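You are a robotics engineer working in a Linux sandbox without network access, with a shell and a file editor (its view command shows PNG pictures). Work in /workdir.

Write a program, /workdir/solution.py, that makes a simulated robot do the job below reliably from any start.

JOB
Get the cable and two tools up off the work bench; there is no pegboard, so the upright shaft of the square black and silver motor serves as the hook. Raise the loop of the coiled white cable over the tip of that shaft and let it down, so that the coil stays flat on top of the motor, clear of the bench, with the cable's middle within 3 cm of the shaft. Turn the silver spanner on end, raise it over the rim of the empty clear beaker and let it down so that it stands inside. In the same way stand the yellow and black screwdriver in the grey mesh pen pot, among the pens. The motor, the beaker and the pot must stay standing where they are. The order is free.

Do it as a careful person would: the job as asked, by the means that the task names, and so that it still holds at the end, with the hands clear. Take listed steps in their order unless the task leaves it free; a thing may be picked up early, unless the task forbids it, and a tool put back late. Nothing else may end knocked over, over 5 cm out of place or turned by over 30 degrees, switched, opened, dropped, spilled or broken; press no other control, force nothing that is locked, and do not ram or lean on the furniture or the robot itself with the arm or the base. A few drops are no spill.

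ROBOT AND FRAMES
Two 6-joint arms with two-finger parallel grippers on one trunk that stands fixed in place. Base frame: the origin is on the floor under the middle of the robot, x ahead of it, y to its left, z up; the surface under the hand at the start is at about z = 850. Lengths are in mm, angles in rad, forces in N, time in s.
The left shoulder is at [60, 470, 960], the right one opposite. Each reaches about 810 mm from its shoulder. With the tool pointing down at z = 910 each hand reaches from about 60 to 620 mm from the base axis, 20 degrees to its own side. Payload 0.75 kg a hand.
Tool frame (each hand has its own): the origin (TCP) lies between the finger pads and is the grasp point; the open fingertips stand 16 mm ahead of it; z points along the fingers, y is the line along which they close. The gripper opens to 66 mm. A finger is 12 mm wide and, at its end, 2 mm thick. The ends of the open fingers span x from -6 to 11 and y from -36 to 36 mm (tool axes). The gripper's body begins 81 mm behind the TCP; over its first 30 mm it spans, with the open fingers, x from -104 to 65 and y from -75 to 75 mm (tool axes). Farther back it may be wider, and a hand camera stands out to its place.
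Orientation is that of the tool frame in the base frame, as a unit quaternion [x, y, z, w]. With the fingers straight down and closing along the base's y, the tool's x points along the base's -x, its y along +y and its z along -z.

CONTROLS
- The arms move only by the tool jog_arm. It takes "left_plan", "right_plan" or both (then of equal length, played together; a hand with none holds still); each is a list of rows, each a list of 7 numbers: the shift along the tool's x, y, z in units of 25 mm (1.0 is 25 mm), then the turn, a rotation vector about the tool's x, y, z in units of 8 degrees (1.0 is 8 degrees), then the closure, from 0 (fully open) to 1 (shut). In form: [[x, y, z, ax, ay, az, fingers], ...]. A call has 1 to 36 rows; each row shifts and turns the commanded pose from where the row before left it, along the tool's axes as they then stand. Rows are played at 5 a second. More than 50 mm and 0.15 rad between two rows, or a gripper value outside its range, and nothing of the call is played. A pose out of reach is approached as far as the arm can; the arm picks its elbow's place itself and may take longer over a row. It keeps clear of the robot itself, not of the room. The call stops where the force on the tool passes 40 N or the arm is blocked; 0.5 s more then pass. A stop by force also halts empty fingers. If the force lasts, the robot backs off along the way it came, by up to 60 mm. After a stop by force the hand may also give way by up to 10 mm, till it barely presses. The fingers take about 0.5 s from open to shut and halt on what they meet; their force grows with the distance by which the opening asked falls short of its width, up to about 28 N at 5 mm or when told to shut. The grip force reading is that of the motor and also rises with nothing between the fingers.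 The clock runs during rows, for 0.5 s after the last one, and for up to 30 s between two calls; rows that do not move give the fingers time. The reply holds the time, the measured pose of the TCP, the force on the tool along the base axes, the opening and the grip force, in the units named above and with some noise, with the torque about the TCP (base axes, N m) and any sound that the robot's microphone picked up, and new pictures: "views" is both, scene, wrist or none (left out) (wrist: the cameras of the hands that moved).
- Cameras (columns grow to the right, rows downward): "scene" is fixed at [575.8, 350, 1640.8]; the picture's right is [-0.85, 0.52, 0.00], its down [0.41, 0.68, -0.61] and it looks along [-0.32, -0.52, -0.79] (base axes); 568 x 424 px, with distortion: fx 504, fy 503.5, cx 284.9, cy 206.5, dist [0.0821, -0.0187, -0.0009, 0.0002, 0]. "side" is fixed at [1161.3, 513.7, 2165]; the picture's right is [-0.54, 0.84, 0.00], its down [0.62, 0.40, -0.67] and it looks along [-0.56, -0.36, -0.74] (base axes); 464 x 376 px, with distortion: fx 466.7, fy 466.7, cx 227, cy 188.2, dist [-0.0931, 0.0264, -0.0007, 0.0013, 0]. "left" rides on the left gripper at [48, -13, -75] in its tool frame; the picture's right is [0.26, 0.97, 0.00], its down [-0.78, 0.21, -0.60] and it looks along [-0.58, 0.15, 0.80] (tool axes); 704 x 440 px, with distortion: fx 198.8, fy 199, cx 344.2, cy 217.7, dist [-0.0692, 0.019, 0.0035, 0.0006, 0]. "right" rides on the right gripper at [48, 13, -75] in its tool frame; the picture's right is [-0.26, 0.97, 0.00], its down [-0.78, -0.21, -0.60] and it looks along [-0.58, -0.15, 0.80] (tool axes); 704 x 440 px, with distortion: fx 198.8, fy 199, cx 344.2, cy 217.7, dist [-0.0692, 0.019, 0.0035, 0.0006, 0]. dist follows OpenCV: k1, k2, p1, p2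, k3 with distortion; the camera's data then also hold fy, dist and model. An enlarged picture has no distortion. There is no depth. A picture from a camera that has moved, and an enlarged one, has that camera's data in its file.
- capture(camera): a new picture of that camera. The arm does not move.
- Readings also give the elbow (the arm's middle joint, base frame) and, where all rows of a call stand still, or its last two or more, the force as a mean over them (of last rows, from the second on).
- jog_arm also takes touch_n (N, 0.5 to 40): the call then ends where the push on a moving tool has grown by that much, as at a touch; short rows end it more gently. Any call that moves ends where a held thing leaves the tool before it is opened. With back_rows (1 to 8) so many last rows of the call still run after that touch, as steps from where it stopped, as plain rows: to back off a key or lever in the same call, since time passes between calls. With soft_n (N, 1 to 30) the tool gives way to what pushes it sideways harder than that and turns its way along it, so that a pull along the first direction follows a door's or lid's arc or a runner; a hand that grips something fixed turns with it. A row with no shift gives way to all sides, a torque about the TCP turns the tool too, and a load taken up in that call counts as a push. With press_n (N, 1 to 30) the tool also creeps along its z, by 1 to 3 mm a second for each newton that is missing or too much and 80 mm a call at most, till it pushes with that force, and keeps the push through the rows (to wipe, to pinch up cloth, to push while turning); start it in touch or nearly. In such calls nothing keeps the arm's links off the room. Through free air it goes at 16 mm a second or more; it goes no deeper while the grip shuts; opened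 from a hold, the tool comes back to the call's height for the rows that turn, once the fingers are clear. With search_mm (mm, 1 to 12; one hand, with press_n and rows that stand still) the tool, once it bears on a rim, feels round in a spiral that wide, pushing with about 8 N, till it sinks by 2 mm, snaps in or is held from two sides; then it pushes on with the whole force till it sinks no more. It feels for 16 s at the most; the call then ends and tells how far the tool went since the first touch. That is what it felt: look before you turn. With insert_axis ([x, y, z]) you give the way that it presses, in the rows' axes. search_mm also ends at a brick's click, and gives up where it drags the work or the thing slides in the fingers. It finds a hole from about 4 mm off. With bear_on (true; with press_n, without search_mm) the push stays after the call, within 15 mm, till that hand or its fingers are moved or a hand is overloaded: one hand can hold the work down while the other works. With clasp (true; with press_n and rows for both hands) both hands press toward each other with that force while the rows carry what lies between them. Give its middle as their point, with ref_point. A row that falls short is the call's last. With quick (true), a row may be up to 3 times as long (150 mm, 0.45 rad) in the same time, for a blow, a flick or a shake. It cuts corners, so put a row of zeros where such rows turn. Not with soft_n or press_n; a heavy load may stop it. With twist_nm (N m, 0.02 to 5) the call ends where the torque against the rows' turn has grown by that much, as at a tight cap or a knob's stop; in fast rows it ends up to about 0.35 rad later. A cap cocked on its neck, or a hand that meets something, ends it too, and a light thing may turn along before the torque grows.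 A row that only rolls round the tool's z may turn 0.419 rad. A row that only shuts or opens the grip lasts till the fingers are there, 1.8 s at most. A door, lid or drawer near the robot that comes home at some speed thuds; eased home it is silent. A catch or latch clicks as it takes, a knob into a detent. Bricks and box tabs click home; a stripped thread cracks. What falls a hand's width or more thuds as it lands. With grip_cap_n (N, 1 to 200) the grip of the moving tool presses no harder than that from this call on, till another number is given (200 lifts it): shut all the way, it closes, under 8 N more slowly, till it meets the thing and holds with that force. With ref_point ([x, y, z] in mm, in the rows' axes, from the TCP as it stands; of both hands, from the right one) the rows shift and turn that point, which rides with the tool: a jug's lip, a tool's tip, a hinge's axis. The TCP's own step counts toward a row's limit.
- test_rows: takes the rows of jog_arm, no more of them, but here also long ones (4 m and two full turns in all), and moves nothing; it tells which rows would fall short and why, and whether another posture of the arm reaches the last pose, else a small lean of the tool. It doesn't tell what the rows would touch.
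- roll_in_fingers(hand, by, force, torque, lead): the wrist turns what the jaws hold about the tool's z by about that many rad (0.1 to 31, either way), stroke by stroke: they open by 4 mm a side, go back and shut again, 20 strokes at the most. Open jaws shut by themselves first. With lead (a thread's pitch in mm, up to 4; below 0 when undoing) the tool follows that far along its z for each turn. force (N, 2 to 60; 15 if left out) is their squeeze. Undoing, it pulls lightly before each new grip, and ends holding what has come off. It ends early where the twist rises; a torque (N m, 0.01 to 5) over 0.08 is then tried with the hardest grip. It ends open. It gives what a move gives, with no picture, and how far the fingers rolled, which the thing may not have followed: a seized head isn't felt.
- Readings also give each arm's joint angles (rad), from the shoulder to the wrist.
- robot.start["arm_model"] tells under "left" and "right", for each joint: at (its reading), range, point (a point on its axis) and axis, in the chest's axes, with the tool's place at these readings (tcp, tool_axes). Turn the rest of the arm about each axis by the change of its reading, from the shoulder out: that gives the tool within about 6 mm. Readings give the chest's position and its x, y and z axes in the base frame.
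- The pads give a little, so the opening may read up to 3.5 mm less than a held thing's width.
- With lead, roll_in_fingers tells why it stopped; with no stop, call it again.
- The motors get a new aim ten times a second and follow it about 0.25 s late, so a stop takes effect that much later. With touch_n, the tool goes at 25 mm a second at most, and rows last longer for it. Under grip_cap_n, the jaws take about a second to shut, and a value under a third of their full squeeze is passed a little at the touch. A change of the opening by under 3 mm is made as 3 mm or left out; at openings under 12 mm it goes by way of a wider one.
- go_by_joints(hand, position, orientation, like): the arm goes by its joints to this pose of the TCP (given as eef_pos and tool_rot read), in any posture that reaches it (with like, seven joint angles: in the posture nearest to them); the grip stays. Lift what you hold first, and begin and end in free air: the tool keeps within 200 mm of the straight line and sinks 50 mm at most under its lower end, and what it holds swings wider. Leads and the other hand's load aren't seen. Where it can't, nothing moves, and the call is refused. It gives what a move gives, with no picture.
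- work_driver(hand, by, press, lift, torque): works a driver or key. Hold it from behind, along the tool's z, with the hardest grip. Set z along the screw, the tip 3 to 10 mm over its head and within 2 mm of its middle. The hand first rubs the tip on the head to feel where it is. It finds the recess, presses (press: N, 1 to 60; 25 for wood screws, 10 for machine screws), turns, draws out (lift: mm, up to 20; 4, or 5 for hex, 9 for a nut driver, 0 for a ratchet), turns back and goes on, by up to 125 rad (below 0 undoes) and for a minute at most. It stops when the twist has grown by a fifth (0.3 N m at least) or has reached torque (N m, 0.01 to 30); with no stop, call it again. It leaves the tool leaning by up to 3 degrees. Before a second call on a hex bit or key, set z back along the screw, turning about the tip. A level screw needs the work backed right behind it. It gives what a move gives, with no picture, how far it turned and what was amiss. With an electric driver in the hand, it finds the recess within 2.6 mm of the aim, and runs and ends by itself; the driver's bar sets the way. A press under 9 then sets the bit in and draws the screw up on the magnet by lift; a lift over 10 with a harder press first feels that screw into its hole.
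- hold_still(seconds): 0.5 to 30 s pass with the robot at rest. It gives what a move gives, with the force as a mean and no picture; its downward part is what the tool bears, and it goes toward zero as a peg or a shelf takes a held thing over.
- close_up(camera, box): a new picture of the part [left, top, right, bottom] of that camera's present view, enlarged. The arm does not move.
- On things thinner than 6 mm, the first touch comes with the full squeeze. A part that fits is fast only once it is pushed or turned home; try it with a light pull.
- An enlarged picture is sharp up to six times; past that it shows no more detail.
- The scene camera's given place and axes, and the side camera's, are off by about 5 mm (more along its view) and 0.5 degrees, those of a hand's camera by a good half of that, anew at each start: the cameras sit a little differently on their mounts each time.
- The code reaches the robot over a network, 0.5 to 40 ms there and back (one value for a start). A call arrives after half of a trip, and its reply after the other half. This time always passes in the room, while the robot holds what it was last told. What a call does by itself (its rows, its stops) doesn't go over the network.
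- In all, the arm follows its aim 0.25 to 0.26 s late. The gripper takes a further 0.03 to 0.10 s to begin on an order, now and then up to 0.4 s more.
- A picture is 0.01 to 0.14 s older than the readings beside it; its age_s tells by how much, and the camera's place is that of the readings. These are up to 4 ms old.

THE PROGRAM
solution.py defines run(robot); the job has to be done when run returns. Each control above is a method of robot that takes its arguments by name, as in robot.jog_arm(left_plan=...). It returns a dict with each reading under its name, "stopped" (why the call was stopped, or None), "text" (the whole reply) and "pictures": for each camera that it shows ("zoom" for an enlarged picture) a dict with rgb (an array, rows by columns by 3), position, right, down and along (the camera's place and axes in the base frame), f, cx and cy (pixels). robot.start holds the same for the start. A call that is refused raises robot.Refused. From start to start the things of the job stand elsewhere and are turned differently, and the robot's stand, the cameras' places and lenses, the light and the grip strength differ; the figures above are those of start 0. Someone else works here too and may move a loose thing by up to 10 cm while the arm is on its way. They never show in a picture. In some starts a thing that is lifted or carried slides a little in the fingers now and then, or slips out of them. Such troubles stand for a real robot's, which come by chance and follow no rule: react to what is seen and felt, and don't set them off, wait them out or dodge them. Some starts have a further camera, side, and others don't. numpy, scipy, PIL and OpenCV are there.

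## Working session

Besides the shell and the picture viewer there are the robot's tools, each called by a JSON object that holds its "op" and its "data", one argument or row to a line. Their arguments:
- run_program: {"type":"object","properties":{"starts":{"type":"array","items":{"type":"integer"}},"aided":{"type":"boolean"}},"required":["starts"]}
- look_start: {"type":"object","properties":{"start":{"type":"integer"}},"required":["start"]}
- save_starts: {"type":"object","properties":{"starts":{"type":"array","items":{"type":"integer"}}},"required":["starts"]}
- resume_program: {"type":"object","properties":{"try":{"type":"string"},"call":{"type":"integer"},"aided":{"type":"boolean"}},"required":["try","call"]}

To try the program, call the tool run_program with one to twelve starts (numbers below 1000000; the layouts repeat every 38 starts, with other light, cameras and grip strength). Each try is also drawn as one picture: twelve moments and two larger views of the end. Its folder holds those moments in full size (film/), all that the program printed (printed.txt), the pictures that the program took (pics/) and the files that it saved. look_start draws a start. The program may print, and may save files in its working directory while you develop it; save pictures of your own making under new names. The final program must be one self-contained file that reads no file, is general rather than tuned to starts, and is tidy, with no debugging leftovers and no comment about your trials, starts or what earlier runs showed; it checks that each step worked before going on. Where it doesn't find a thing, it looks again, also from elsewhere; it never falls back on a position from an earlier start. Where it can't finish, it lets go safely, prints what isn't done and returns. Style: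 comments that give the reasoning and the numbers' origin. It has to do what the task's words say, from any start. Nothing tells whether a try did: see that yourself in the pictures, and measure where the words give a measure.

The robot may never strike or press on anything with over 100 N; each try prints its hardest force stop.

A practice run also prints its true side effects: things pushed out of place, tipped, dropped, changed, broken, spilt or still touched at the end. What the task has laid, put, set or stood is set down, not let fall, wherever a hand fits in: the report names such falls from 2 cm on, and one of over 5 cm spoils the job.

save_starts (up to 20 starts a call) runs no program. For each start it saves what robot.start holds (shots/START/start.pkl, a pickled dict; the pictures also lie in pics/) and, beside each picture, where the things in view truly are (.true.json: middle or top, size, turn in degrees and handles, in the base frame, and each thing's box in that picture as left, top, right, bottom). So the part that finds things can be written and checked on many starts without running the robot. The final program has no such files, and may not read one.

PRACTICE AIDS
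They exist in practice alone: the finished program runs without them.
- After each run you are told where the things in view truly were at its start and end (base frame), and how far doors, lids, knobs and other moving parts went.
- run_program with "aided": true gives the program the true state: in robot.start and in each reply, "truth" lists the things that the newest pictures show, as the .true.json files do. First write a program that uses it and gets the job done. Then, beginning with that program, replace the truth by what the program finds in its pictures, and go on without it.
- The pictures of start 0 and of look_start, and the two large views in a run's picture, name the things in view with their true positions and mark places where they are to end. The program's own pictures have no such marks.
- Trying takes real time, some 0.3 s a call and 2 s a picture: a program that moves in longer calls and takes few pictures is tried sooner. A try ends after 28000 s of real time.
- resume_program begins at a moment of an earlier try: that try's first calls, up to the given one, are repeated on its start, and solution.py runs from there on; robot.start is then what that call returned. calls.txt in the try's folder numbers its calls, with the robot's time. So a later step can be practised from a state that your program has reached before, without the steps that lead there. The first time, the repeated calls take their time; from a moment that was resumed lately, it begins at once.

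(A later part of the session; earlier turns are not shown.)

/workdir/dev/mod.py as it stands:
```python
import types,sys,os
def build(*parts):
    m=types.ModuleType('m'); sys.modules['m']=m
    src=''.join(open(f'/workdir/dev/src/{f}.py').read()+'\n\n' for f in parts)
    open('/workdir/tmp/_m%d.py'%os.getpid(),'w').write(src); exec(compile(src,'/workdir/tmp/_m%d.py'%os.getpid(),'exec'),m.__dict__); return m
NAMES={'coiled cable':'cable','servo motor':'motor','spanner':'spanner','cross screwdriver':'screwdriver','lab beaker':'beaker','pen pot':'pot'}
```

{"op": "run_program", "data": {
  "starts": [1,4,6,12],
  "aided": true
}}

```text
start 1: the program ran to its end; ended at 224 s after 125 calls; force stops 0; side effects: none; picture: runs/008_start1/film.png
truly, at the start (base frame, mm): coiled cable middle [264.0, -195.0, 857.0], turned -90.0 degrees; servo motor middle [450.0, -93.0, 897.0], turned -174.0 degrees; spanner middle [312.0, -408.0, 854.0], turned 135.0 degrees; cross screwdriver middle [282.0, 143.0, 865.0], turned -74.0 degrees; pen pot top [422.0, 82.0, 854.0], turned -92.0 degrees; ballpoint pen middle [397.0, 68.0, 924.0], turned -91.0 degrees; ballpoint pen middle [446.0, 67.0, 924.0], turned -92.0 degrees; ballpoint pen middle [423.0, 110.0, 924.0], turned -92.0 degrees; pen pot middle [422.0, 82.0, 899.0], turned -92.0 degrees; lab beaker middle [436.0, -424.0, 897.0], turned 96.0 degrees; turntable switch middle [522.0, -230.0, 905.0], turned to -25.0 degrees (shut -25.0, open 25.0); speed dial middle [528.0, -380.0, 910.0], turned to -50.0 degrees (shut -50.0, open 50.0); wooden ball middle [552.0, 39.0, 879.0], turned -90.0 degrees; blue ball middle [552.0, 115.0, 882.0], turned -90.0 degrees; red ball middle [552.0, 191.0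, 884.0], turned -90.0 degrees; touch meter switch middle [533.0, -522.0, 910.0], turned to 25.0 degrees (shut -25.0, open 25.0)
truly, at the end (base frame, mm): coiled cable middle [453.0, -101.0, 927.0], turned -62.0 degrees; servo motor middle [450.0, -93.0, 897.0], turned -174.0 degrees; spanner middle [442.0, -442.0, 929.0], turned -74.0 degrees; beaker top [436.0, -422.0, 854.0], turned 95.0 degrees; cross screwdriver middle [453.0, 87.0, 954.0], turned -163.0 degrees; pen pot top [421.0, 82.0, 854.0], turned -92.0 degrees; ballpoint pen middle [421.0, 110.0, 924.0], turned -92.0 degrees; lab beaker middle [436.0, -424.0, 897.0], turned 95.0 degrees; ballpoint pen middle [421.0, 84.0, 918.0], turned -82.0 degrees; pen pot middle [421.0, 82.0, 899.0], turned -92.0 degrees; ballpoint pen middle [442.0, 65.0, 923.0], turned -102.0 degrees; turntable switch middle [522.0, -230.0, 905.0], turned to -25.0 degrees (shut -25.0, open 25.0); speed dial middle [528.0, -380.0, 910.0], turned to -50.0 degrees (shut -50.0, open 50.0); bead jar middle [290.0, 630.0, 901.0], turned -90.0 degrees; hex key middle [360.0, -560.0, 853.0], turned -90.0 degrees; bench scale tare button middle [514.0, 395.0, 869.0], slid to -0.0 (shut 0.0, open 2.0)
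truly, parts that move: turntable switch turns from -25 (shut) to 25 (open) degrees: -25 at the start, -25 to -25 on the way, -25 at the end; speed dial turns from -50 (shut) to 50 (open) degrees: -50 at the start, -50 to -50 on the way, -50 at the end; touch meter switch turns from -25 (shut) to 25 (open) degrees: 25 at the start, 25 to 25 on the way, 25 at the end; turntable platter turns from 0 (shut) to 360 (open) degrees: 0 at the start, 0 to 0 on the way, 0 at the end; reset button slides from 0 (shut) to 4 (open) mm: -0 at the start, -0 to -0 on the way, -0 at the end; bench scale tare button slides from 0 (shut) to 2 (open) mm: -0 at the start, -0 to -0 on the way, -0 at the end; roll timer switch turns from -25 (shut) to 25 (open) degrees: -25 at the start, -25 to -25 on the way, -25 at the end; zero button slides from 0 (shut) to 4 (open) mm: -0 at the start, -0 to -0 on the way, -0 at the end
The cable is in its place at the motor.
The spanner is in its place at the beaker.
The screwdriver is in its place at the pot.

start 4: the program ran to its end; ended at 346 s after 206 calls; force stops 0; side effects: ball tray was pushed out of place; orange ball was pushed out of place; steel ball was pushed out of place; screwdriver is still touched; picture: runs/008_start4/film.png
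truly, at the start (base frame, mm): coiled cable middle [321.0, -82.0, 857.0], turned -90.0 degrees; servo motor middle [416.0, -63.0, 897.0], turned -176.0 degrees; spanner middle [367.0, -288.0, 854.0], turned -128.0 degrees; beaker top [497.0, -345.0, 854.0], turned -72.0 degrees; cross screwdriver middle [420.0, 138.0, 865.0], turned -141.0 degrees; pen pot top [531.0, -54.0, 854.0], turned 98.0 degrees; ballpoint pen middle [505.0, -43.0, 924.0], turned 98.0 degrees; ballpoint pen middle [535.0, -82.0, 924.0], turned 98.0 degrees; ballpoint pen middle [553.0, -37.0, 924.0], turned 98.0 degrees; pen pot middle [531.0, -54.0, 899.0], turned 98.0 degrees; wooden ball middle [567.0, 49.0, 879.0], turned -90.0 degrees; blue ball middle [567.0, 125.0, 882.0], turned -90.0 degrees; lab beaker middle [496.0, -343.0, 897.0], turned -72.0 degrees; red ball middle [567.0, 201.0, 884.0], turned -90.0 degrees; ball tray middle [605.0, 125.0, 863.0], turned -90.0 degrees; turntable switch middle [572.0, -280.0, 905.0], turned to -25.0 degrees (shut -25.0, open 25.0)
truly, at the end (base frame, mm): coiled cable middle [425.0, -72.0, 927.0], turned -45.0 degrees; servo motor middle [416.0, -63.0, 897.0], turned -176.0 degrees; spanner middle [508.0, -361.0, 930.0], turned -62.0 degrees; beaker top [497.0, -345.0, 854.0], turned -72.0 degrees; cross screwdriver middle [137.0, 372.0, 1149.0], turned 129.0 degrees; pen pot top [531.0, -54.0, 854.0], turned 98.0 degrees; jar lid middle [340.0, 580.0, 949.0], turned -90.0 degrees; lab beaker middle [496.0, -344.0, 897.0], turned -72.0 degrees; bead jar middle [340.0, 580.0, 901.0], turned -90.0 degrees; red ball middle [516.0, 224.0, 884.0], turned -113.0 degrees; hex key middle [375.0, -550.0, 853.0], turned -90.0 degrees; blue ball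 middle [493.0, 141.0, 882.0], turned -103.0 degrees; turntable switch middle [572.0, -280.0, 905.0], turned to -25.0 degrees (shut -25.0, open 25.0); wooden ball middle [475.0, 66.0, 879.0], turned -104.0 degrees; ballpoint pen middle [505.0, -43.0, 924.0], turned 98.0 degrees; chequered calibration board middle [470.0, 580.0, 913.0], turned -90.0 degrees
truly, parts that move: turntable switch turns from -25 (shut) to 25 (open) degrees: -25 at the start, -25 to -25 on the way, -25 at the end; speed dial turns from -50 (shut) to 50 (open) degrees: -50 at the start, -50 to -50 on the way, -50 at the end; roll timer switch turns from -25 (shut) to 25 (open) degrees: -25 at the start, -25 to -25 on the way, -25 at the end; grey bench drawer slides from 0 (shut) to 330 (open) mm: 0 at the start, 0 to 0 on the way, 0 at the end; touch meter switch turns from -25 (shut) to 25 (open) degrees: 25 at the start, 25 to 25 on the way, 25 at the end; reset button slides from 0 (shut) to 4 (open) mm: -0 at the start, -0 to -0 on the way, -0 at the end; zero button slides from 0 (shut) to 4 (open) mm: -0 at the start, -0 to -0 on the way, -0 at the end; turntable platter turns from 0 (shut) to 360 (open) degrees: 0 at the start, 0 to 0 on the way, 0 at the end
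Setback: the right arm was stopped in row 11 (right hand): the held thing left the tool; the commanded pose is now the measured one.
Setback: the left arm was stopped in row 7 (left hand): the held thing left the tool; the commanded pose is now the measured one.
Setback: it slipped out of the fingers.
Setback: the screwdriver is nowhere to be seen.
The cable is in its place at the motor.
The spanner is in its place at the beaker.
Not done: the screwdriver is not at the pot.

start 6: the program ran to its end; ended at 240 s after 127 calls; force stops 0; side effects: none; picture: runs/008_start6/film.png
truly, at the start (base frame, mm): coiled cable middle [252.0, -47.0, 857.0], turned -90.0 degrees; servo motor middle [425.0, -121.0, 897.0], turned -48.0 degrees; spanner middle [276.0, -224.0, 854.0], turned 84.0 degrees; beaker top [402.0, -278.0, 854.0], turned -3.0 degrees; cross screwdriver middle [305.0, 217.0, 865.0], turned 110.0 degrees; pen pot top [346.0, 45.0, 854.0], turned 92.0 degrees; ballpoint pen middle [322.0, 59.0, 924.0], turned 91.0 degrees; ballpoint pen middle [347.0, 17.0, 924.0], turned 92.0 degrees; ballpoint pen middle [370.0, 60.0, 924.0], turned 92.0 degrees; pen pot middle [346.0, 45.0, 899.0], turned 92.0 degrees; lab beaker middle [400.0, -278.0, 897.0], turned -3.0 degrees; wooden ball middle [470.0, 99.0, 879.0], turned -90.0 degrees; blue ball middle [470.0, 175.0, 882.0], turned -90.0 degrees; turntable switch middle [522.0, -230.0, 905.0], turned to -25.0 degrees (shut -25.0, open 25.0); ball tray middle [508.0, 175.0, 863.0], turned -90.0 degrees; red ball middle [470.0, 251.0, 884.0], turned -90.0 degrees
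truly, at the end (base frame, mm): coiled cable middle [424.0, -132.0, 927.0], turned -93.0 degrees; servo motor middle [425.0, -121.0, 897.0], turned -48.0 degrees; spanner middle [419.0, -286.0, 930.0], turned -29.0 degrees; cross screwdriver middle [374.0, 29.0, 954.0], turned 137.0 degrees; pen pot top [346.0, 45.0, 854.0], turned 92.0 degrees; lab beaker middle [400.0, -278.0, 897.0], turned -3.0 degrees; ballpoint pen middle [344.0, 69.0, 921.0], turned 88.0 degrees; hex key middle [278.0, -500.0, 853.0], turned -90.0 degrees; ballpoint pen middle [346.0, 48.0, 918.0], turned 90.0 degrees; ballpoint pen middle [333.0, 22.0, 923.0], turned 93.0 degrees; red ball middle [470.0, 251.0, 884.0], turned -90.0 degrees; pen pot middle [346.0, 45.0, 899.0], turned 92.0 degrees; jar lid middle [290.0, 630.0, 949.0], turned -90.0 degrees; blue ball middle [470.0, 175.0, 882.0], turned -90.0 degrees; turntable switch middle [522.0, -230.0, 905.0], turned to -25.0 degrees (shut -25.0, open 25.0); speed dial middle [528.0, -380.0, 910.0], turned to -50.0 degrees (shut -50.0, open 50.0)
truly, parts that move: turntable switch turns from -25 (shut) to 25 (open) degrees: -25 at the start, -25 to -25 on the way, -25 at the end; speed dial turns from -50 (shut) to 50 (open) degrees: -50 at the start, -50 to -50 on the way, -50 at the end; grey bench drawer slides from 0 (shut) to 330 (open) mm: 0 at the start, 0 to 0 on the way, 0 at the end; roll timer switch turns from -25 (shut) to 25 (open) degrees: -25 at the start, -25 to -25 on the way, -25 at the end; reset button slides from 0 (shut) to 4 (open) mm: -0 at the start, -0 to -0 on the way, -0 at the end; turntable platter turns from 0 (shut) to 360 (open) degrees: 0 at the start, 0 to 0 on the way, 0 at the end; touch meter switch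 turns from -25 (shut) to 25 (open) degrees: 25 at the start, 25 to 25 on the way, 25 at the end
The cable is in its place at the motor.
The spanner is in its place at the beaker.
The screwdriver is in its place at the pot.

start 12: the program ran to its end; ended at 370 s after 239 calls; force stops 0; side effects: none; picture: runs/008_start12/film.png
truly, at the start (base frame, mm): coiled cable middle [247.0, -74.0, 857.0], turned -90.0 degrees; servo motor middle [345.0, -101.0, 897.0], turned -142.0 degrees; spanner middle [333.0, -312.0, 854.0], turned -88.0 degrees; beaker top [437.0, -234.0, 854.0], turned -124.0 degrees; cross screwdriver middle [312.0, 211.0, 865.0], turned -30.0 degrees; pen pot top [390.0, 43.0, 854.0], turned -135.0 degrees; ballpoint pen middle [363.0, 50.0, 924.0], turned -135.0 degrees; ballpoint pen middle [397.0, 16.0, 924.0], turned -136.0 degrees; ballpoint pen middle [410.0, 63.0, 924.0], turned -135.0 degrees; pen pot middle [390.0, 43.0, 899.0], turned -135.0 degrees; wooden ball middle [500.0, 99.0, 879.0], turned -90.0 degrees; blue ball middle [500.0, 175.0, 882.0], turned -90.0 degrees; lab beaker middle [438.0, -233.0, 897.0], turned -124.0 degrees; red ball middle [500.0, 251.0, 884.0], turned -90.0 degrees; ball tray middle [538.0, 175.0, 863.0], turned -90.0 degrees; turntable switch middle [522.0, -230.0, 905.0], turned to -25.0 degrees (shut -25.0, open 25.0)
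truly, at the end (base frame, mm): coiled cable middle [331.0, -101.0, 927.0], turned -136.0 degrees; servo motor middle [345.0, -101.0, 897.0], turned -142.0 degrees; spanner middle [448.0, -217.0, 928.0], turned -112.0 degrees; cross screwdriver middle [421.0, 31.0, 954.0], turned 159.0 degrees; pen pot top [390.0, 43.0, 854.0], turned -135.0 degrees; lab beaker middle [438.0, -232.0, 897.0], turned -125.0 degrees; hex key middle [308.0, -500.0, 853.0], turned -90.0 degrees; ballpoint pen middle [406.0, 65.0, 924.0], turned -136.0 degrees; jar lid middle [290.0, 630.0, 949.0], turned -90.0 degrees; ballpoint pen middle [392.0, 32.0, 914.0], turned -77.0 degrees; red ball middle [500.0, 251.0, 884.0], turned -90.0 degrees; pen pot middle [390.0, 43.0, 899.0], turned -135.0 degrees; ballpoint pen middle [396.0, 16.0, 924.0], turned -136.0 degrees; turntable switch middle [522.0, -230.0, 905.0], turned to -25.0 degrees (shut -25.0, open 25.0); speed dial middle [528.0, -380.0, 910.0], turned to -50.0 degrees (shut -50.0, open 50.0); blue ball middle [500.0, 175.0, 882.0], turned -90.0 degrees
truly, parts that move: turntable switch turns from -25 (shut) to 25 (open) degrees: -25 at the start, -25 to -25 on the way, -25 at the end; speed dial turns from -50 (shut) to 50 (open) degrees: -50 at the start, -50 to -50 on the way, -50 at the end; grey bench drawer slides from 0 (shut) to 330 (open) mm: 0 at the start, 0 to 0 on the way, 0 at the end; roll timer switch turns from -25 (shut) to 25 (open) degrees: -25 at the start, -25 to -25 on the way, -25 at the end; reset button slides from 0 (shut) to 4 (open) mm: -0 at the start, -0 to -0 on the way, -0 at the end; turntable platter turns from 0 (shut) to 360 (open) degrees: 0 at the start, 0 to 0 on the way, 0 at the end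; touch meter switch turns from -25 (shut) to 25 (open) degrees: 25 at the start, 25 to 25 on the way, 25 at the end; bench scale tare button slides from 0 (shut) to 2 (open) mm: -0 at the start, -0 to -0 on the way, -0 at the end
Setback: the right arm was stopped in row 11 (right hand): the held thing left the tool; the commanded pose is now the measured one.
Setback: the screwdriver is nowhere to be seen.
Setback: the screwdriver is nowhere to be seen.
The cable is in its place at the motor.
The spanner is in its place at the beaker.
Not done: the screwdriver is not at the pot.
```

```bash
cd /workdir/dev; for s in 1 6 12; do echo == $s; python lg.py 008_start$s 0 999 q | grep -v "# state" | cut -c1-170; done
```

```text
== 1
     # lookout cable True <254 -179 856 az-88 el0> [[0.92 <273 -174 856 az-87 el0>] [0.82 <269 -174 856 az-83 el0>] [0.76 <279 -173 856 az-95 el0>]]  TRUE [ 264 -195  857
     # hover cable 0.80 0.89 <273 -174 856 az-87 el0> <272 -174 856 az-89 el0>  TRUE [ 264 -195  857] -90
     # down cable 0.99 <251 -152 867 az-139 el-11> <252 -151 868 az-139 el-12>  TRUE [ 264 -195  857] -90
     # shut cable 11.70 <254 -153 868 az-139 el-12>  TRUE [ 273 -201  857] -85
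     # sight cable 1.07 1.72 2 <459 -83 979 az-74 el0> <469 -87 978 az-58 el-2> <462 -93 850 az5 el0>  TRUE [ 468 -104  974] -61
     # lowered cable 2.50 <421 -64 937 az-126 el-11> <420 -63 940 az-126 el-12>  TRUE [ 452 -101  929] -62
     # sight cable 1.32 1.72 2 <448 -72 926 az-59 el0> <447 -73 926 az-60 el2> <456 -80 850 az5 el0>  TRUE [ 452 -101  929] -62
     # in place cable scene 0.81 True <441 -86 926 az-61 el0> [449.8 -98.5 850. ]  TRUE [ 453 -101  927] -62
     # lookout spanner True <316 -397 854 az-46 el0> [[0.72 <323 -416 854 az-42 el0>] [0.59 <315 -408 854 az-42 el0>] [0.55 <318 -422 854 az-34 el0>]]  TRUE [ 312 -408  8
     # hover spanner 0.51 0.78 <323 -416 854 az-42 el0> <312 -403 854 az-41 el0>  TRUE [ 312 -408  854] 135
     # down spanner 0.67 <280 -375 867 az-41 el9> <280 -376 867 az-42 el10>  TRUE [ 312 -408  854] 135
     # shut spanner 14.80 <279 -377 867 az-41 el10>  TRUE [ 309 -411  854] 137
     # sight spanner 0.77 0.90 1 <443 -421 1075 az128 el-78> <449 -417 1075 az137 el-75> <439 -415 850 az0 el0>  TRUE [ 442 -423 1067] -53
     # lowered spanner 6.28 <434 -422 983 az129 el-70> <438 -421 989 az127 el-71>  TRUE [ 442 -429  940] -65
     # sight spanner 0.99 1.40 2 <441 -423 938 az133 el-78> <441 -419 938 az93 el-75> <430 -418 850 az0 el0>  TRUE [ 442 -429  940] -65
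     # in place cable scene 0.81 True <441 -86 926 az-61 el0> [449.8 -98.5 850. ]  TRUE [ 453 -101  927] -62
     # in place spanner scene 0.71 True <446 -438 928 az113 el-61> [ 434.4 -425.2  850. ]  TRUE [ 442 -442  929] -74
     # lookout screwdriver True <279 152 865 az-73 el0> [[0.83 <262 152 865 az-71 el0>] [0.77 <259 160 865 az-71 el0>] [0.75 <264 147 865 az-71 el0>]]  TRUE [282 143 865]
     # hover screwdriver 0.73 1.00 <262 152 865 az-71 el0> <271 162 865 az-69 el0>  TRUE [282 143 865] -74
     # down screwdriver 0.61 <246 227 871 az110 el0> <247 226 872 az110 el0>  TRUE [282 143 865] -74
     # shut screwdriver 25.10 <248 226 869 az110 el0>  TRUE [280 141 866] -72
     # sight screwdriver 1.26 1.59 2 <424 102 1117 az-143 el-81> <410 112 1118 az-64 el-84> <414 96 850 az85 el0>  TRUE [ 419   93 1107] -146
     # sight screwdriver 1.18 1.50 2 <449 89 1111 az-168 el-81> <450 93 1112 az158 el-82> <438 86 850 az85 el0>  TRUE [ 431   87 1103] 166
     # lowered screwdriver 9.69 <453 92 1023 az14 el72> <454 93 1033 az18 el73>  TRUE [434  78 955] -173
     # sight screwdriver 0.74 1.88 2 <453 91 955 az-156 el-83> <449 89 955 az-152 el-81> <438 88 850 az85 el0>  TRUE [434  78 955] -173
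     # in place cable scene 0.81 True <441 -86 926 az-61 el0> [449.8 -98.5 850. ]  TRUE [ 453 -101  927] -62
     # in place spanner scene 0.70 True <446 -438 928 az113 el-61> [ 434.4 -425.2  850. ]  TRUE [ 442 -442  929] -74
     # in place screwdriver scene 0.38 True <453 95 947 az-138 el-66> [420.9  75.5 850. ]  TRUE [453  87 954] -163
     # in place screwdriver side 0.57 True <438 81 942 az168 el-61> [410.1  79.2 850. ]  TRUE [453  87 954] -163
     # print The cable is in its place at the motor. 
     # print The spanner is in its place at the beaker. 
     # print The screwdriver is in its place at the pot. 
== 6
     # lookout cable True <252 -23 856 az-88 el0> [[0.95 <263 -27 856 az-90 el0>] [0.83 <259 -28 856 az-86 el0>] [0.73 <269 -27 856 az-98 el0>]]  TRUE [252 -47 857] -90
     # hover cable 0.87 0.83 <263 -27 856 az-90 el0> <256 -24 856 az-89 el0>  TRUE [252 -47 857] -90
     # down cable -2.30 <226 -18 866 az-99 el0> <226 -18 864 az-99 el0>  TRUE [252 -47 857] -90
     # shut cable 10.80 <227 -18 863 az-98 el0>  TRUE [252 -48 857] -92
     # sight cable 1.12 1.83 2 <433 -109 975 az-90 el0> <435 -109 978 az-90 el-1> <432 -118 850 az43 el0>  TRUE [ 429 -133  976] -93
     # lowered cable 2.59 <399 -103 932 az-99 el0> <398 -103 934 az-99 el-1>  TRUE [ 424 -132  928] -93
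     # sight cable 1.26 1.89 2 <428 -109 926 az-89 el-1> <430 -111 926 az-92 el0> <430 -118 850 az43 el0>  TRUE [ 424 -132  928] -93
     # in place cable scene 0.66 True <423 -102 926 az-93 el0> [ 423.5 -113.5  850. ]  TRUE [ 424 -132  927] -93
     # lookout spanner True <277 -223 854 az-96 el0> [[0.79 <288 -231 854 az-95 el0>] [0.53 <295 -232 854 az-101 el0>] [0.50 <278 -231 854 az-87 el0>]]  TRUE [ 276 -224  
     # hover spanner 0.44 0.76 <288 -231 854 az-95 el0> <283 -222 854 az-93 el0>  TRUE [ 276 -224  854] 84
     # down spanner -0.23 <285 -179 867 az-93 el9> <287 -179 866 az-93 el9>  TRUE [ 276 -224  854] 84
     # shut spanner 14.60 <287 -179 866 az-94 el10>  TRUE [ 277 -224  854] 84
     # sight spanner 0.81 0.96 1 <418 -275 1073 az158 el-78> <425 -267 1073 az172 el-72> <410 -273 850 az0 el0>  TRUE [ 415 -283 1062] -21
     # lowered spanner 10.37 <403 -284 983 az152 el-73> <405 -281 993 az152 el-73>  TRUE [ 409 -295  940] -31
     # sight spanner 1.20 1.83 2 <408 -282 938 az164 el-78> <407 -298 938 az130 el-77> <398 -283 850 az0 el0>  TRUE [ 409 -295  940] -31
     # in place cable scene 0.66 True <423 -102 926 az-93 el0> [ 423.5 -113.5  850. ]  TRUE [ 424 -132  927] -93
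     # in place spanner scene 0.70 True <415 -278 924 az152 el-57> [ 400.  -270.8  850. ]  TRUE [ 419 -286  930] -29
     # lookout screwdriver True <306 230 865 az106 el0> [[0.82 <311 214 865 az108 el0>] [0.75 <314 205 865 az108 el0>] [0.66 <309 220 865 az108 el0>]]  TRUE [305 217 865]
     # hover screwdriver 0.75 1.00 <311 214 865 az108 el0> <315 205 865 az108 el0>  TRUE [305 217 865] 110
     # down screwdriver -1.29 <338 140 871 az-71 el0> <339 140 870 az-71 el0>  TRUE [305 217 865] 110
     # shut screwdriver 27.00 <338 139 869 az-71 el0>  TRUE [306 218 867] 110
     # sight screwdriver 1.50 1.81 2 <365 33 1115 az146 el-82> <372 23 1110 az163 el-83> <354 38 850 az31 el0>  TRUE [ 360   34 1097] 161
     # lowered screwdriver 14.27 <360 38 1029 az-42 el80> <361 36 1044 az-42 el81>  TRUE [354  44 956] 148
     # sight screwdriver 0.70 1.75 2 <359 38 955 az150 el-82> <358 44 955 az119 el-83> <347 46 850 az31 el0>  TRUE [354  44 956] 148
     # in place cable scene 0.66 True <423 -102 926 az-93 el0> [ 423.5 -113.5  850. ]  TRUE [ 424 -132  927] -93
     # in place spanner scene 0.72 True <414 -278 923 az152 el-57> [ 400.  -270.8  850. ]  TRUE [ 419 -286  930] -29
     # in place screwdriver scene 0.46 True <362 37 943 az160 el-56> [341.7  53.6 850. ]  TRUE [374  29 954] 137
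     # print The cable is in its place at the motor. 
     # print The spanner is in its place at the beaker. 
     # print The screwdriver is in its place at the pot. 
== 12
     # lookout cable True <246 -52 856 az-85 el0> [[0.99 <246 -72 856 az-91 el0>] [0.87 <251 -72 856 az-98 el0>] [0.79 <241 -72 856 az-87 el0>]]  TRUE [247 -74 857] -90
     # hover cable 0.83 0.83 <246 -72 856 az-91 el0> <249 -69 856 az-92 el0>  TRUE [247 -74 857] -90
     # down cable 1.90 <231 -45 866 az-142 el0> <232 -44 868 az-142 el0>  TRUE [247 -74 857] -90
     # shut cable 9.20 <233 -45 867 az-142 el0>  TRUE [240 -79 857] -103
     # sight cable 0.49 0.61 1 <354 -113 974 az-135 el0> <360 -125 974 az-144 el-1> <348 -120 850 az37 el0>  TRUE [ 335 -114  967] -146
     # sight cable 0.43 0.56 1 <343 -96 974 az-134 el0> <342 -97 974 az-134 el-1> <337 -106 850 az37 el0>  TRUE [ 331 -102  968] -136
     # lowered cable 6.67 <348 -68 935 az-176 el1> <348 -66 942 az-175 el0>  TRUE [ 331 -100  927] -136
     # sight cable 0.92 1.06 2 <344 -96 926 az-134 el0> <339 -91 926 az-136 el2> <339 -105 850 az37 el0>  TRUE [ 331 -100  927] -136
     # in place cable scene 0.39 True <340 -83 926 az-128 el0> [ 342. -101.  850.]  TRUE [ 331 -101  927] -136
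     # in place cable side 0.89 True <352 -85 926 az-134 el0> [ 348.  -103.2  850. ]  TRUE [ 331 -101  927] -136
     # lookout spanner True <332 -320 854 az94 el0> [[0.71 <327 -320 854 az88 el0>] [0.45 <327 -304 854 az-92 el0>] [0.45 <316 -313 854 az80 el0>]]  TRUE [ 333 -312  854]
     # hover spanner 0.44 0.65 <327 -320 854 az88 el0> <332 -320 854 az90 el0>  TRUE [ 333 -312  854] -88
     # down spanner 1.00 <332 -361 866 az90 el0> <334 -362 867 az90 el0>  TRUE [ 333 -312  854] -88
     # shut spanner 15.10 <333 -362 867 az90 el0>  TRUE [ 333 -312  854] -87
     # print Setback: the right arm was stopped in row 11 (right hand): the held thing left the tool; the commanded pose is now the measured one. 
     # in place cable scene 0.39 True <340 -83 926 az-128 el0> [ 342. -101.  850.]  TRUE [ 331 -101  927] -136
     # in place cable side 0.90 True <352 -86 926 az-134 el0> [ 348.  -103.2  850. ]  TRUE [ 331 -101  927] -136
     # lookout spanner True <327 -353 854 az96 el0> [[0.70 <318 -351 854 az91 el0>] [0.58 <311 -351 854 az83 el0>] [0.50 <328 -350 854 az99 el0>]]  TRUE [ 328 -346  854] 
     # hover spanner 0.47 0.68 <318 -351 854 az91 el0> <321 -351 854 az90 el0>  TRUE [ 328 -346  854] -86
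     # down spanner 1.00 <321 -310 866 az-90 el0> <320 -308 867 az-89 el0>  TRUE [ 328 -346  854] -86
     # shut spanner 11.90 <320 -308 867 az-89 el0>  TRUE [ 324 -346  854] -85
     # sight spanner 0.55 0.69 1 <436 -232 1070 az59 el78> <432 -239 1070 az60 el80> <431 -239 850 az0 el0>  TRUE [ 439 -237 1062] -93
     # lowered spanner 12.40 <439 -226 981 az-120 el-75> <440 -225 993 az-120 el-76>  TRUE [ 441 -228  940] -99
     # sight spanner 0.68 0.92 1 <442 -221 938 az60 el78> <461 -240 938 az32 el79> <436 -231 850 az0 el0>  TRUE [ 440 -228  940] -99
     # in place cable scene 0.39 True <340 -83 926 az-127 el0> [ 342. -101.  850.]  TRUE [ 331 -101  927] -136
     # in place cable side 0.89 True <352 -85 926 az-134 el0> [ 348.  -103.2  850. ]  TRUE [ 331 -101  927] -136
     # in place spanner scene 0.79 True <458 -235 929 az0 el62> [ 436.9 -234.3  850. ]  TRUE [ 448 -217  928] -112
     # lookout screwdriver True <276 243 865 az-30 el0> [[0.78 <301 219 865 az-32 el0>] [0.75 <305 217 865 az-33 el0>] [0.51 <230 266 865 az146 el0>]]  TRUE [312 211 865]
     # hover screwdriver 0.52 0.54 <301 219 865 az-32 el0> <301 218 865 az-32 el0>  TRUE [312 211 865] -30
     # down screwdriver 0.10 <240 255 872 az-34 el9> <239 254 872 az-33 el9>  TRUE [312 211 865] -30
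     # shut screwdriver 33.00 <240 254 872 az-33 el9>  TRUE [313 211 866] -29
     # sight screwdriver 1.55 1.94 2 <401 38 1116 az151 el-82> <402 29 1115 az-158 el-87> <390 44 850 az42 el0>  TRUE [ 398   29 1100] -153
     # sight screwdriver 1.45 1.88 2 <407 43 1109 az164 el-82> <407 39 1116 az136 el-81> <395 47 850 az42 el0>  TRUE [ 397   40 1095] 173
     # lowered screwdriver 22.69 <412 51 1022 az170 el-64> <413 51 1045 az171 el-66>  TRUE [398  44 956] -163
     # sight screwdriver 1.37 1.78 2 <410 51 1113 az164 el-81> <411 54 1106 az-163 el-81> <397 56 850 az42 el0>  TRUE [ 397   41 1093] -166
     # lowered screwdriver 15.97 <410 42 1029 az158 el-64> <413 39 1045 az159 el-65>  TRUE [398  39 956] 171
     # sight screwdriver 0.67 1.62 2 <411 39 955 az168 el-83> <396 53 955 az-77 el-88> <396 47 850 az42 el0>  TRUE [398  39 956] 171
     # in place cable scene 0.38 True <340 -83 926 az-128 el0> [ 342. -101.  850.]  TRUE [ 331 -101  927] -136
     # in place cable side 0.59 True <352 -85 926 az-135 el0> [ 348.  -103.2  850. ]  TRUE [ 331 -101  927] -136
     # in place spanner scene 0.77 True <457 -237 928 az-3 el60> [ 436.9 -234.3  850. ]  TRUE [ 448 -217  928] -112
     # in place screwdriver scene 0.37 True <414 47 939 az168 el-52> [384.3  44.9 850. ]  TRUE [421  31 954] 159
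     # in place screwdriver side 0.45 True <373 20 952 az104 el-72> [395.9  43.4 850. ]  TRUE [421  31 954] 159
     # print Setback: the screwdriver is nowhere to be seen. 
     # in place cable scene 0.38 True <340 -83 926 az-128 el0> [ 342. -101.  850.]  TRUE [ 331 -101  927] -136
     # in place cable side 0.60 True <352 -85 926 az-135 el0> [ 348.  -103.2  850. ]  TRUE [ 331 -101  927] -136
     # in place spanner scene 0.77 True <457 -237 928 az-3 el60> [ 436.9 -234.3  850. ]  TRUE [ 448 -217  928] -112
     # print Setback: the screwdriver is nowhere to be seen. 
     # in place cable scene 0.38 True <340 -83 926 az-128 el0> [ 342. -101.  850.]  TRUE [ 331 -101  927] -136
     # in place cable side 0.62 True <352 -85 926 az-133 el0> [ 348.  -103.2  850. ]  TRUE [ 331 -101  927] -136
     # in place spanner scene 0.77 True <457 -237 928 az-3 el60> [ 436.9 -234.3  850. ]  TRUE [ 448 -217  928] -112
     # print The cable is in its place at the motor. 
     # print The spanner is in its place at the beaker. 
     # print Not done: the screwdriver is not at the pot. 
```

```bash
cd /workdir/dev; python lg.py 008_start4 0 95 q | grep -v "# state" | cut -c1-170;  python lg.py 008_start4 96 165 | grep -v "# state" | cut -c1-170
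```

```text
     # lookout cable True <315 -62 856 az-89 el0> [[0.98 <317 -68 856 az-90 el0>] [0.83 <314 -68 856 az-86 el0>] [0.78 <324 -68 856 az-98 el0>]]  TRUE [321 -82 857] -90
     # hover cable 0.85 0.83 <317 -68 856 az-90 el0> <322 -69 856 az-91 el0>  TRUE [321 -82 857] -90
     # down cable 2.50 <297 -52 866 az-121 el0> <297 -52 868 az-121 el0>  TRUE [321 -82 857] -90
     # shut cable 10.90 <293 -50 868 az-121 el0>  TRUE [316 -81 857] -92
     # sight cable 1.26 1.56 2 <415 -62 975 az-59 el0> <418 -65 975 az-58 el1> <420 -70 850 az0 el0>  TRUE [424 -73 975] -58
     # sight cable 1.15 1.44 2 <411 -61 972 az-45 el0> <410 -60 975 az-43 el-2> <418 -66 850 az0 el0>  TRUE [423 -72 972] -45
     # lowered cable 3.85 <382 -67 934 az-78 el3> <384 -67 938 az-77 el3>  TRUE [425 -72 928] -45
     # sight cable 1.00 1.33 2 <412 -60 926 az-44 el0> <416 -60 926 az-48 el1> <418 -66 850 az0 el0>  TRUE [425 -72 928] -45
     # in place cable scene 0.48 True <403 -72 926 az-41 el0> [408.5 -71.  850. ]  TRUE [425 -72 927] -45
     # lookout spanner True <361 -300 854 az52 el0> [[0.72 <363 -290 854 az51 el0>] [0.53 <358 -296 854 az51 el0>] [0.46 <371 -280 854 az-128 el0>]]  TRUE [ 367 -288  854
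     # hover spanner 0.49 0.68 <363 -290 854 az51 el0> <365 -290 854 az52 el0>  TRUE [ 367 -288  854] -128
     # down spanner 0.07 <338 -324 867 az52 el9> <340 -322 867 az52 el10>  TRUE [ 367 -288  854] -128
     # shut spanner 13.80 <340 -321 866 az53 el10>  TRUE [ 365 -286  854] -125
     # print Setback: the right arm was stopped in row 11 (right hand): the held thing left the tool; the commanded pose is now the measured one. 
     # in place cable scene 0.47 True <403 -73 926 az-39 el0> [408.5 -71.  850. ]  TRUE [425 -72 927] -45
     # lookout spanner True <348 -401 854 az57 el0> [[0.69 <346 -395 854 az56 el0>] [0.51 <341 -401 854 az55 el0>] [0.48 <352 -384 854 az-123 el0>]]  TRUE [ 349 -396  854
     # hover spanner 0.44 0.68 <346 -395 854 az56 el0> <346 -399 854 az57 el0>  TRUE [ 349 -396  854] -123
     # down spanner 0.80 <324 -434 866 az57 el0> <324 -435 867 az57 el0>  TRUE [ 349 -396  854] -123
     # shut spanner 15.60 <322 -433 866 az57 el0>  TRUE [ 347 -394  854] -124
     # sight spanner 1.31 1.60 2 <505 -347 1069 az151 el-77> <504 -337 1071 az170 el-76> <498 -343 850 az0 el0>  TRUE [ 502 -338 1065] -33
     # lowered spanner 8.67 <502 -358 979 az129 el-77> <502 -360 988 az120 el-78>  TRUE [ 503 -349  939] -57
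     # sight spanner 1.05 1.65 2 <506 -361 938 az142 el-79> <506 -358 938 az125 el-75> <497 -356 850 az0 el0>  TRUE [ 503 -349  939] -57
96 t180 r 3  d0 c0.39 [ 501.7 -359.8  987.6] w 40.3 F [-1.3 -2.1  0.5] 
97 t182 r 7  d43 c0.39 [ 469.1 -340.9  988.3] w 40.3 F [12.4  8.4 -7.3] 
98 t184 r 8  d90 c0.39 [ 467.2 -340.5 1073.9] w 40.3 F [ 2.1 -1.1 -9.9] 
99 t189 r 23  d240 c0.39 [ 189.9 -300.8 1136. ] w 40.3 F [ 2.6  1.7 -8.8] 
100 close_up scene [189, 184, 370, 357]
     # in place cable scene 0.48 True <403 -73 926 az-40 el0> [408.5 -71.  850. ]  TRUE [425 -72 927] -45
101 close_up scene [11, 38, 195, 297]
     # in place spanner scene 0.78 True <504 -372 923 az119 el-55> [ 490.2 -356.3  850. ]  TRUE [ 508 -361  930] -62
102 capture scene
103 capture side
104 close_up scene [118, 40, 325, 419]
105 close_up side [242, 64, 335, 232]
106 t196 l 17  d291 c0.06 [ 423.2  142.9 1028.8] w 61.9 F [-16.4  14.1  -7.3] 
107 t197 l 1  d5 c0.06 [ 428.1  139.5 1026.2] w 61.9 F [-17.3  14.9  -7.5] 
108 capture scene
109 capture side
110 capture left
     # lookout screwdriver True <427 140 865 az-141 el0> [[0.88 <418 138 865 az-141 el0>] [0.85 <413 136 865 az-141 el0>] [0.81 <418 141 865 az-140 el0>]]  TRUE [420 138 
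111 t200 l 4  d74 c0.06 [476.1 179.3 990.1] w 61.9 F [ 3.4 -3.2  7.3] 
112 t201 l 1  d5 c0.06 [473.9 181.  982.3] w 61.9 F [ 6.4 -5.7  7. ] 
113 t202 l 6  d66 c0.06 [475.  183.6 919.2] w 61.9 F [ 4.  -3.3  6.6] 
114 capture left
     # hover screwdriver 0.32 0.46 <418 138 865 az-141 el0> <421 135 865 az-139 el0>  TRUE [420 138 865] -141
115 t204 l 3  d33 c0.06 [477.1 182.4 887.3] w 61.9 F [ 4.5 -2.4  6.1] 
116 t207 l 16 P d0 c0.06 [477.2 182.1 867.3] w 61.6 F [ 6.7 -4.9  9.6] 
117 t209 l 6 P d0 c0.06 [477.2 182.2 867.3] w 61.6 F [ 2.4 -0.8  8.7] 
     # down screwdriver 1.30 <475 181 866 az-139 el0> <477 182 867 az-139 el0>  TRUE [420 138 865] -141
118 t211 l 6 P d0 c1.00 [477.7 181.6 867.1] w 30.7 F [ 9.9 -5.9  6.9] 
     # shut screwdriver 30.70 <478 182 867 az-139 el0>  TRUE [420 136 865] -144
119 t214 l 11  d130 c1.00 [474.8 184.2 973. ] w 32.0 F [-2.1  0.4 -9.5] 
120 t216 l 31  d351 c1.00 [ 497.5  171.6 1004.7] w 0.0 F [11.9 -9.   6.5] stopped in row 7 (left hand): the held thing left the tool; the comman
     # print Setback: the left arm was stopped in row 7 (left hand): the held thing left the tool; the commanded pose is now the measured one. 
121 t220 l 17  d348 c1.00 [ 190.6  298.  1129.5] w 0.0 F [ 7.8 -7.6  8. ] 
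122 close_up scene [189, 184, 370, 357]
     # in place cable scene 0.48 True <404 -73 926 az-40 el0> [408.5 -71.  850. ]  TRUE [425 -72 927] -45
123 close_up scene [11, 38, 195, 297]
     # in place spanner scene 0.78 True <504 -376 924 az117 el-54> [ 490.2 -356.3  850. ]  TRUE [ 508 -361  930] -62
124 capture scene
125 capture side
126 close_up scene [95, 209, 534, 424]
127 close_up side [143, 152, 347, 262]
128 close_up scene [0, 155, 324, 356]
129 close_up side [146, 206, 408, 376]
130 close_up scene [295, 288, 568, 424]
131 close_up side [141, 114, 307, 189]
132 t232 l 11  d249 c1.00 [ 342.3  129.8 1032.1] w 0.0 F [-1.3 -0.4  4.8] 
133 t233 l 1  d9 c1.00 [ 344.7  128.5 1023.9] w 0.0 F [-0.9  2.4  4. ] 
134 capture scene
135 capture side
136 capture left
137 t240 l 11  d250 c1.00 [ 190.5  297.7 1122.1] w 0.0 F [ 7.  -7.3  5.4] 
138 close_up scene [118, 40, 325, 419]
139 close_up side [242, 64, 335, 232]
140 t245 l 16  d285 c0.06 [ 435.8  153.5 1029.7] w 62.1 F [-16.5  15.4  -8.8] 
141 t246 l 1  d5 c0.06 [ 440.4  152.  1028.4] w 62.1 F [ 1.5 -0.7  4.8] 
142 capture scene
143 capture side
144 capture left
     # lookout screwdriver False <461 170 865 az-143 el0> [[0.92 <457 165 865 az-141 el0>] [0.92 <457 165 865 az-141 el0>] [0.92 <457 165 865 az-141 el0>]]  TRUE [452 159
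145 t253 l 5  d101 c0.06 [511.8 205.6 984.7] w 62.1 F [-12.6   8.2  -1.4] 
146 t253 l 1  d4 c0.06 [515.3 208.1 984.2] w 62.1 F [10.9 -7.7  6. ] 
147 t254 l 1  d4 c0.06 [512.3 210.  976.4] w 62.1 F [ 20.3 -13.3   5.5] 
148 t255 l 1  d11 c0.06 [511.9 210.1 980.2] w 62.1 F [ 3.8 -2.1 -5.7] 
149 t257 l 6  d63 c0.06 [513.7 208.4 929.7] w 62.1 F [15.6 -9.4  3.1] 
150 t258 l 2  d13 c0.06 [513.2 208.2 928.3] w 62.1 F [-8.7  6.4 -0.1] 
151 t258 l 1  d11 c0.06 [512.1 208.6 915.8] w 62.1 F [-14.3  10.6  -2.1] 
152 capture left
     # hover screwdriver 0.38 0.46 <457 165 865 az-141 el0> <467 173 865 az-140 el0>  TRUE [452 159 875] -144
153 t260 l 3  d32 c0.06 [521.2 215.8 890.6] w 62.1 F [ 4.8 -3.1  6.5] 
154 t263 l 16 P d0 c0.06 [521.4 213.4 878.3] w 62.1 F [ 3.8 -4.8  8.2] 
155 t266 l 11 P d0 c0.06 [521.3 212.9 875.3] w 62.1 F [ 4.4 -4.7  8.5] 
156 t268 l 9 P d0 c0.06 [521.2 213.2 873.5] w 62.1 F [ 3.9 -5.5  7.1] 
     # down screwdriver 6.53 <521 218 867 az-140 el-9> <521 213 874 az-141 el-9>  TRUE [454 155 875] -144
157 t271 l 6 P d0 c1.00 [522.4 214.7 873.1] w 25.2 F [-6.   2.5  8.6] 
     # shut screwdriver 25.20 <522 215 873 az-140 el-10>  TRUE [445 159 874] -148
158 t274 l 11  d130 c1.00 [521.3 218.2 970.2] w 24.7 F [-1.6  1.3 -9.8] 
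159 t281 l 33  d399 c1.00 [ 552.   -63.1 1205.7] w 24.4 F [-11.2  17.3  -1.4] 
160 t282 l 2  d23 c1.00 [ 553.2  -65.8 1183.7] w 24.4 F [ 3.4 -6.5  1. ] 
161 close_up scene [118, 40, 325, 419]
162 close_up side [242, 64, 335, 232]
     # sight screwdriver 1.32 1.88 2 <547 -62 1113 az149 el-82> <546 -73 1113 az94 el-86> <537 -55 850 az36 el0>  TRUE [ 538  -63 1096] 58
163 t284 l 3  d26 c1.00 [ 570.6  -50.4 1155.2] w 20.0 F [  9.4 -18.2  -3.7] 
164 t286 l 3  d29 c1.00 [ 566.4  -44.7 1180.5] w 20.0 F [ 11.2 -18.5  -2.2] 
165 close_up scene [118, 40, 325, 419]
```

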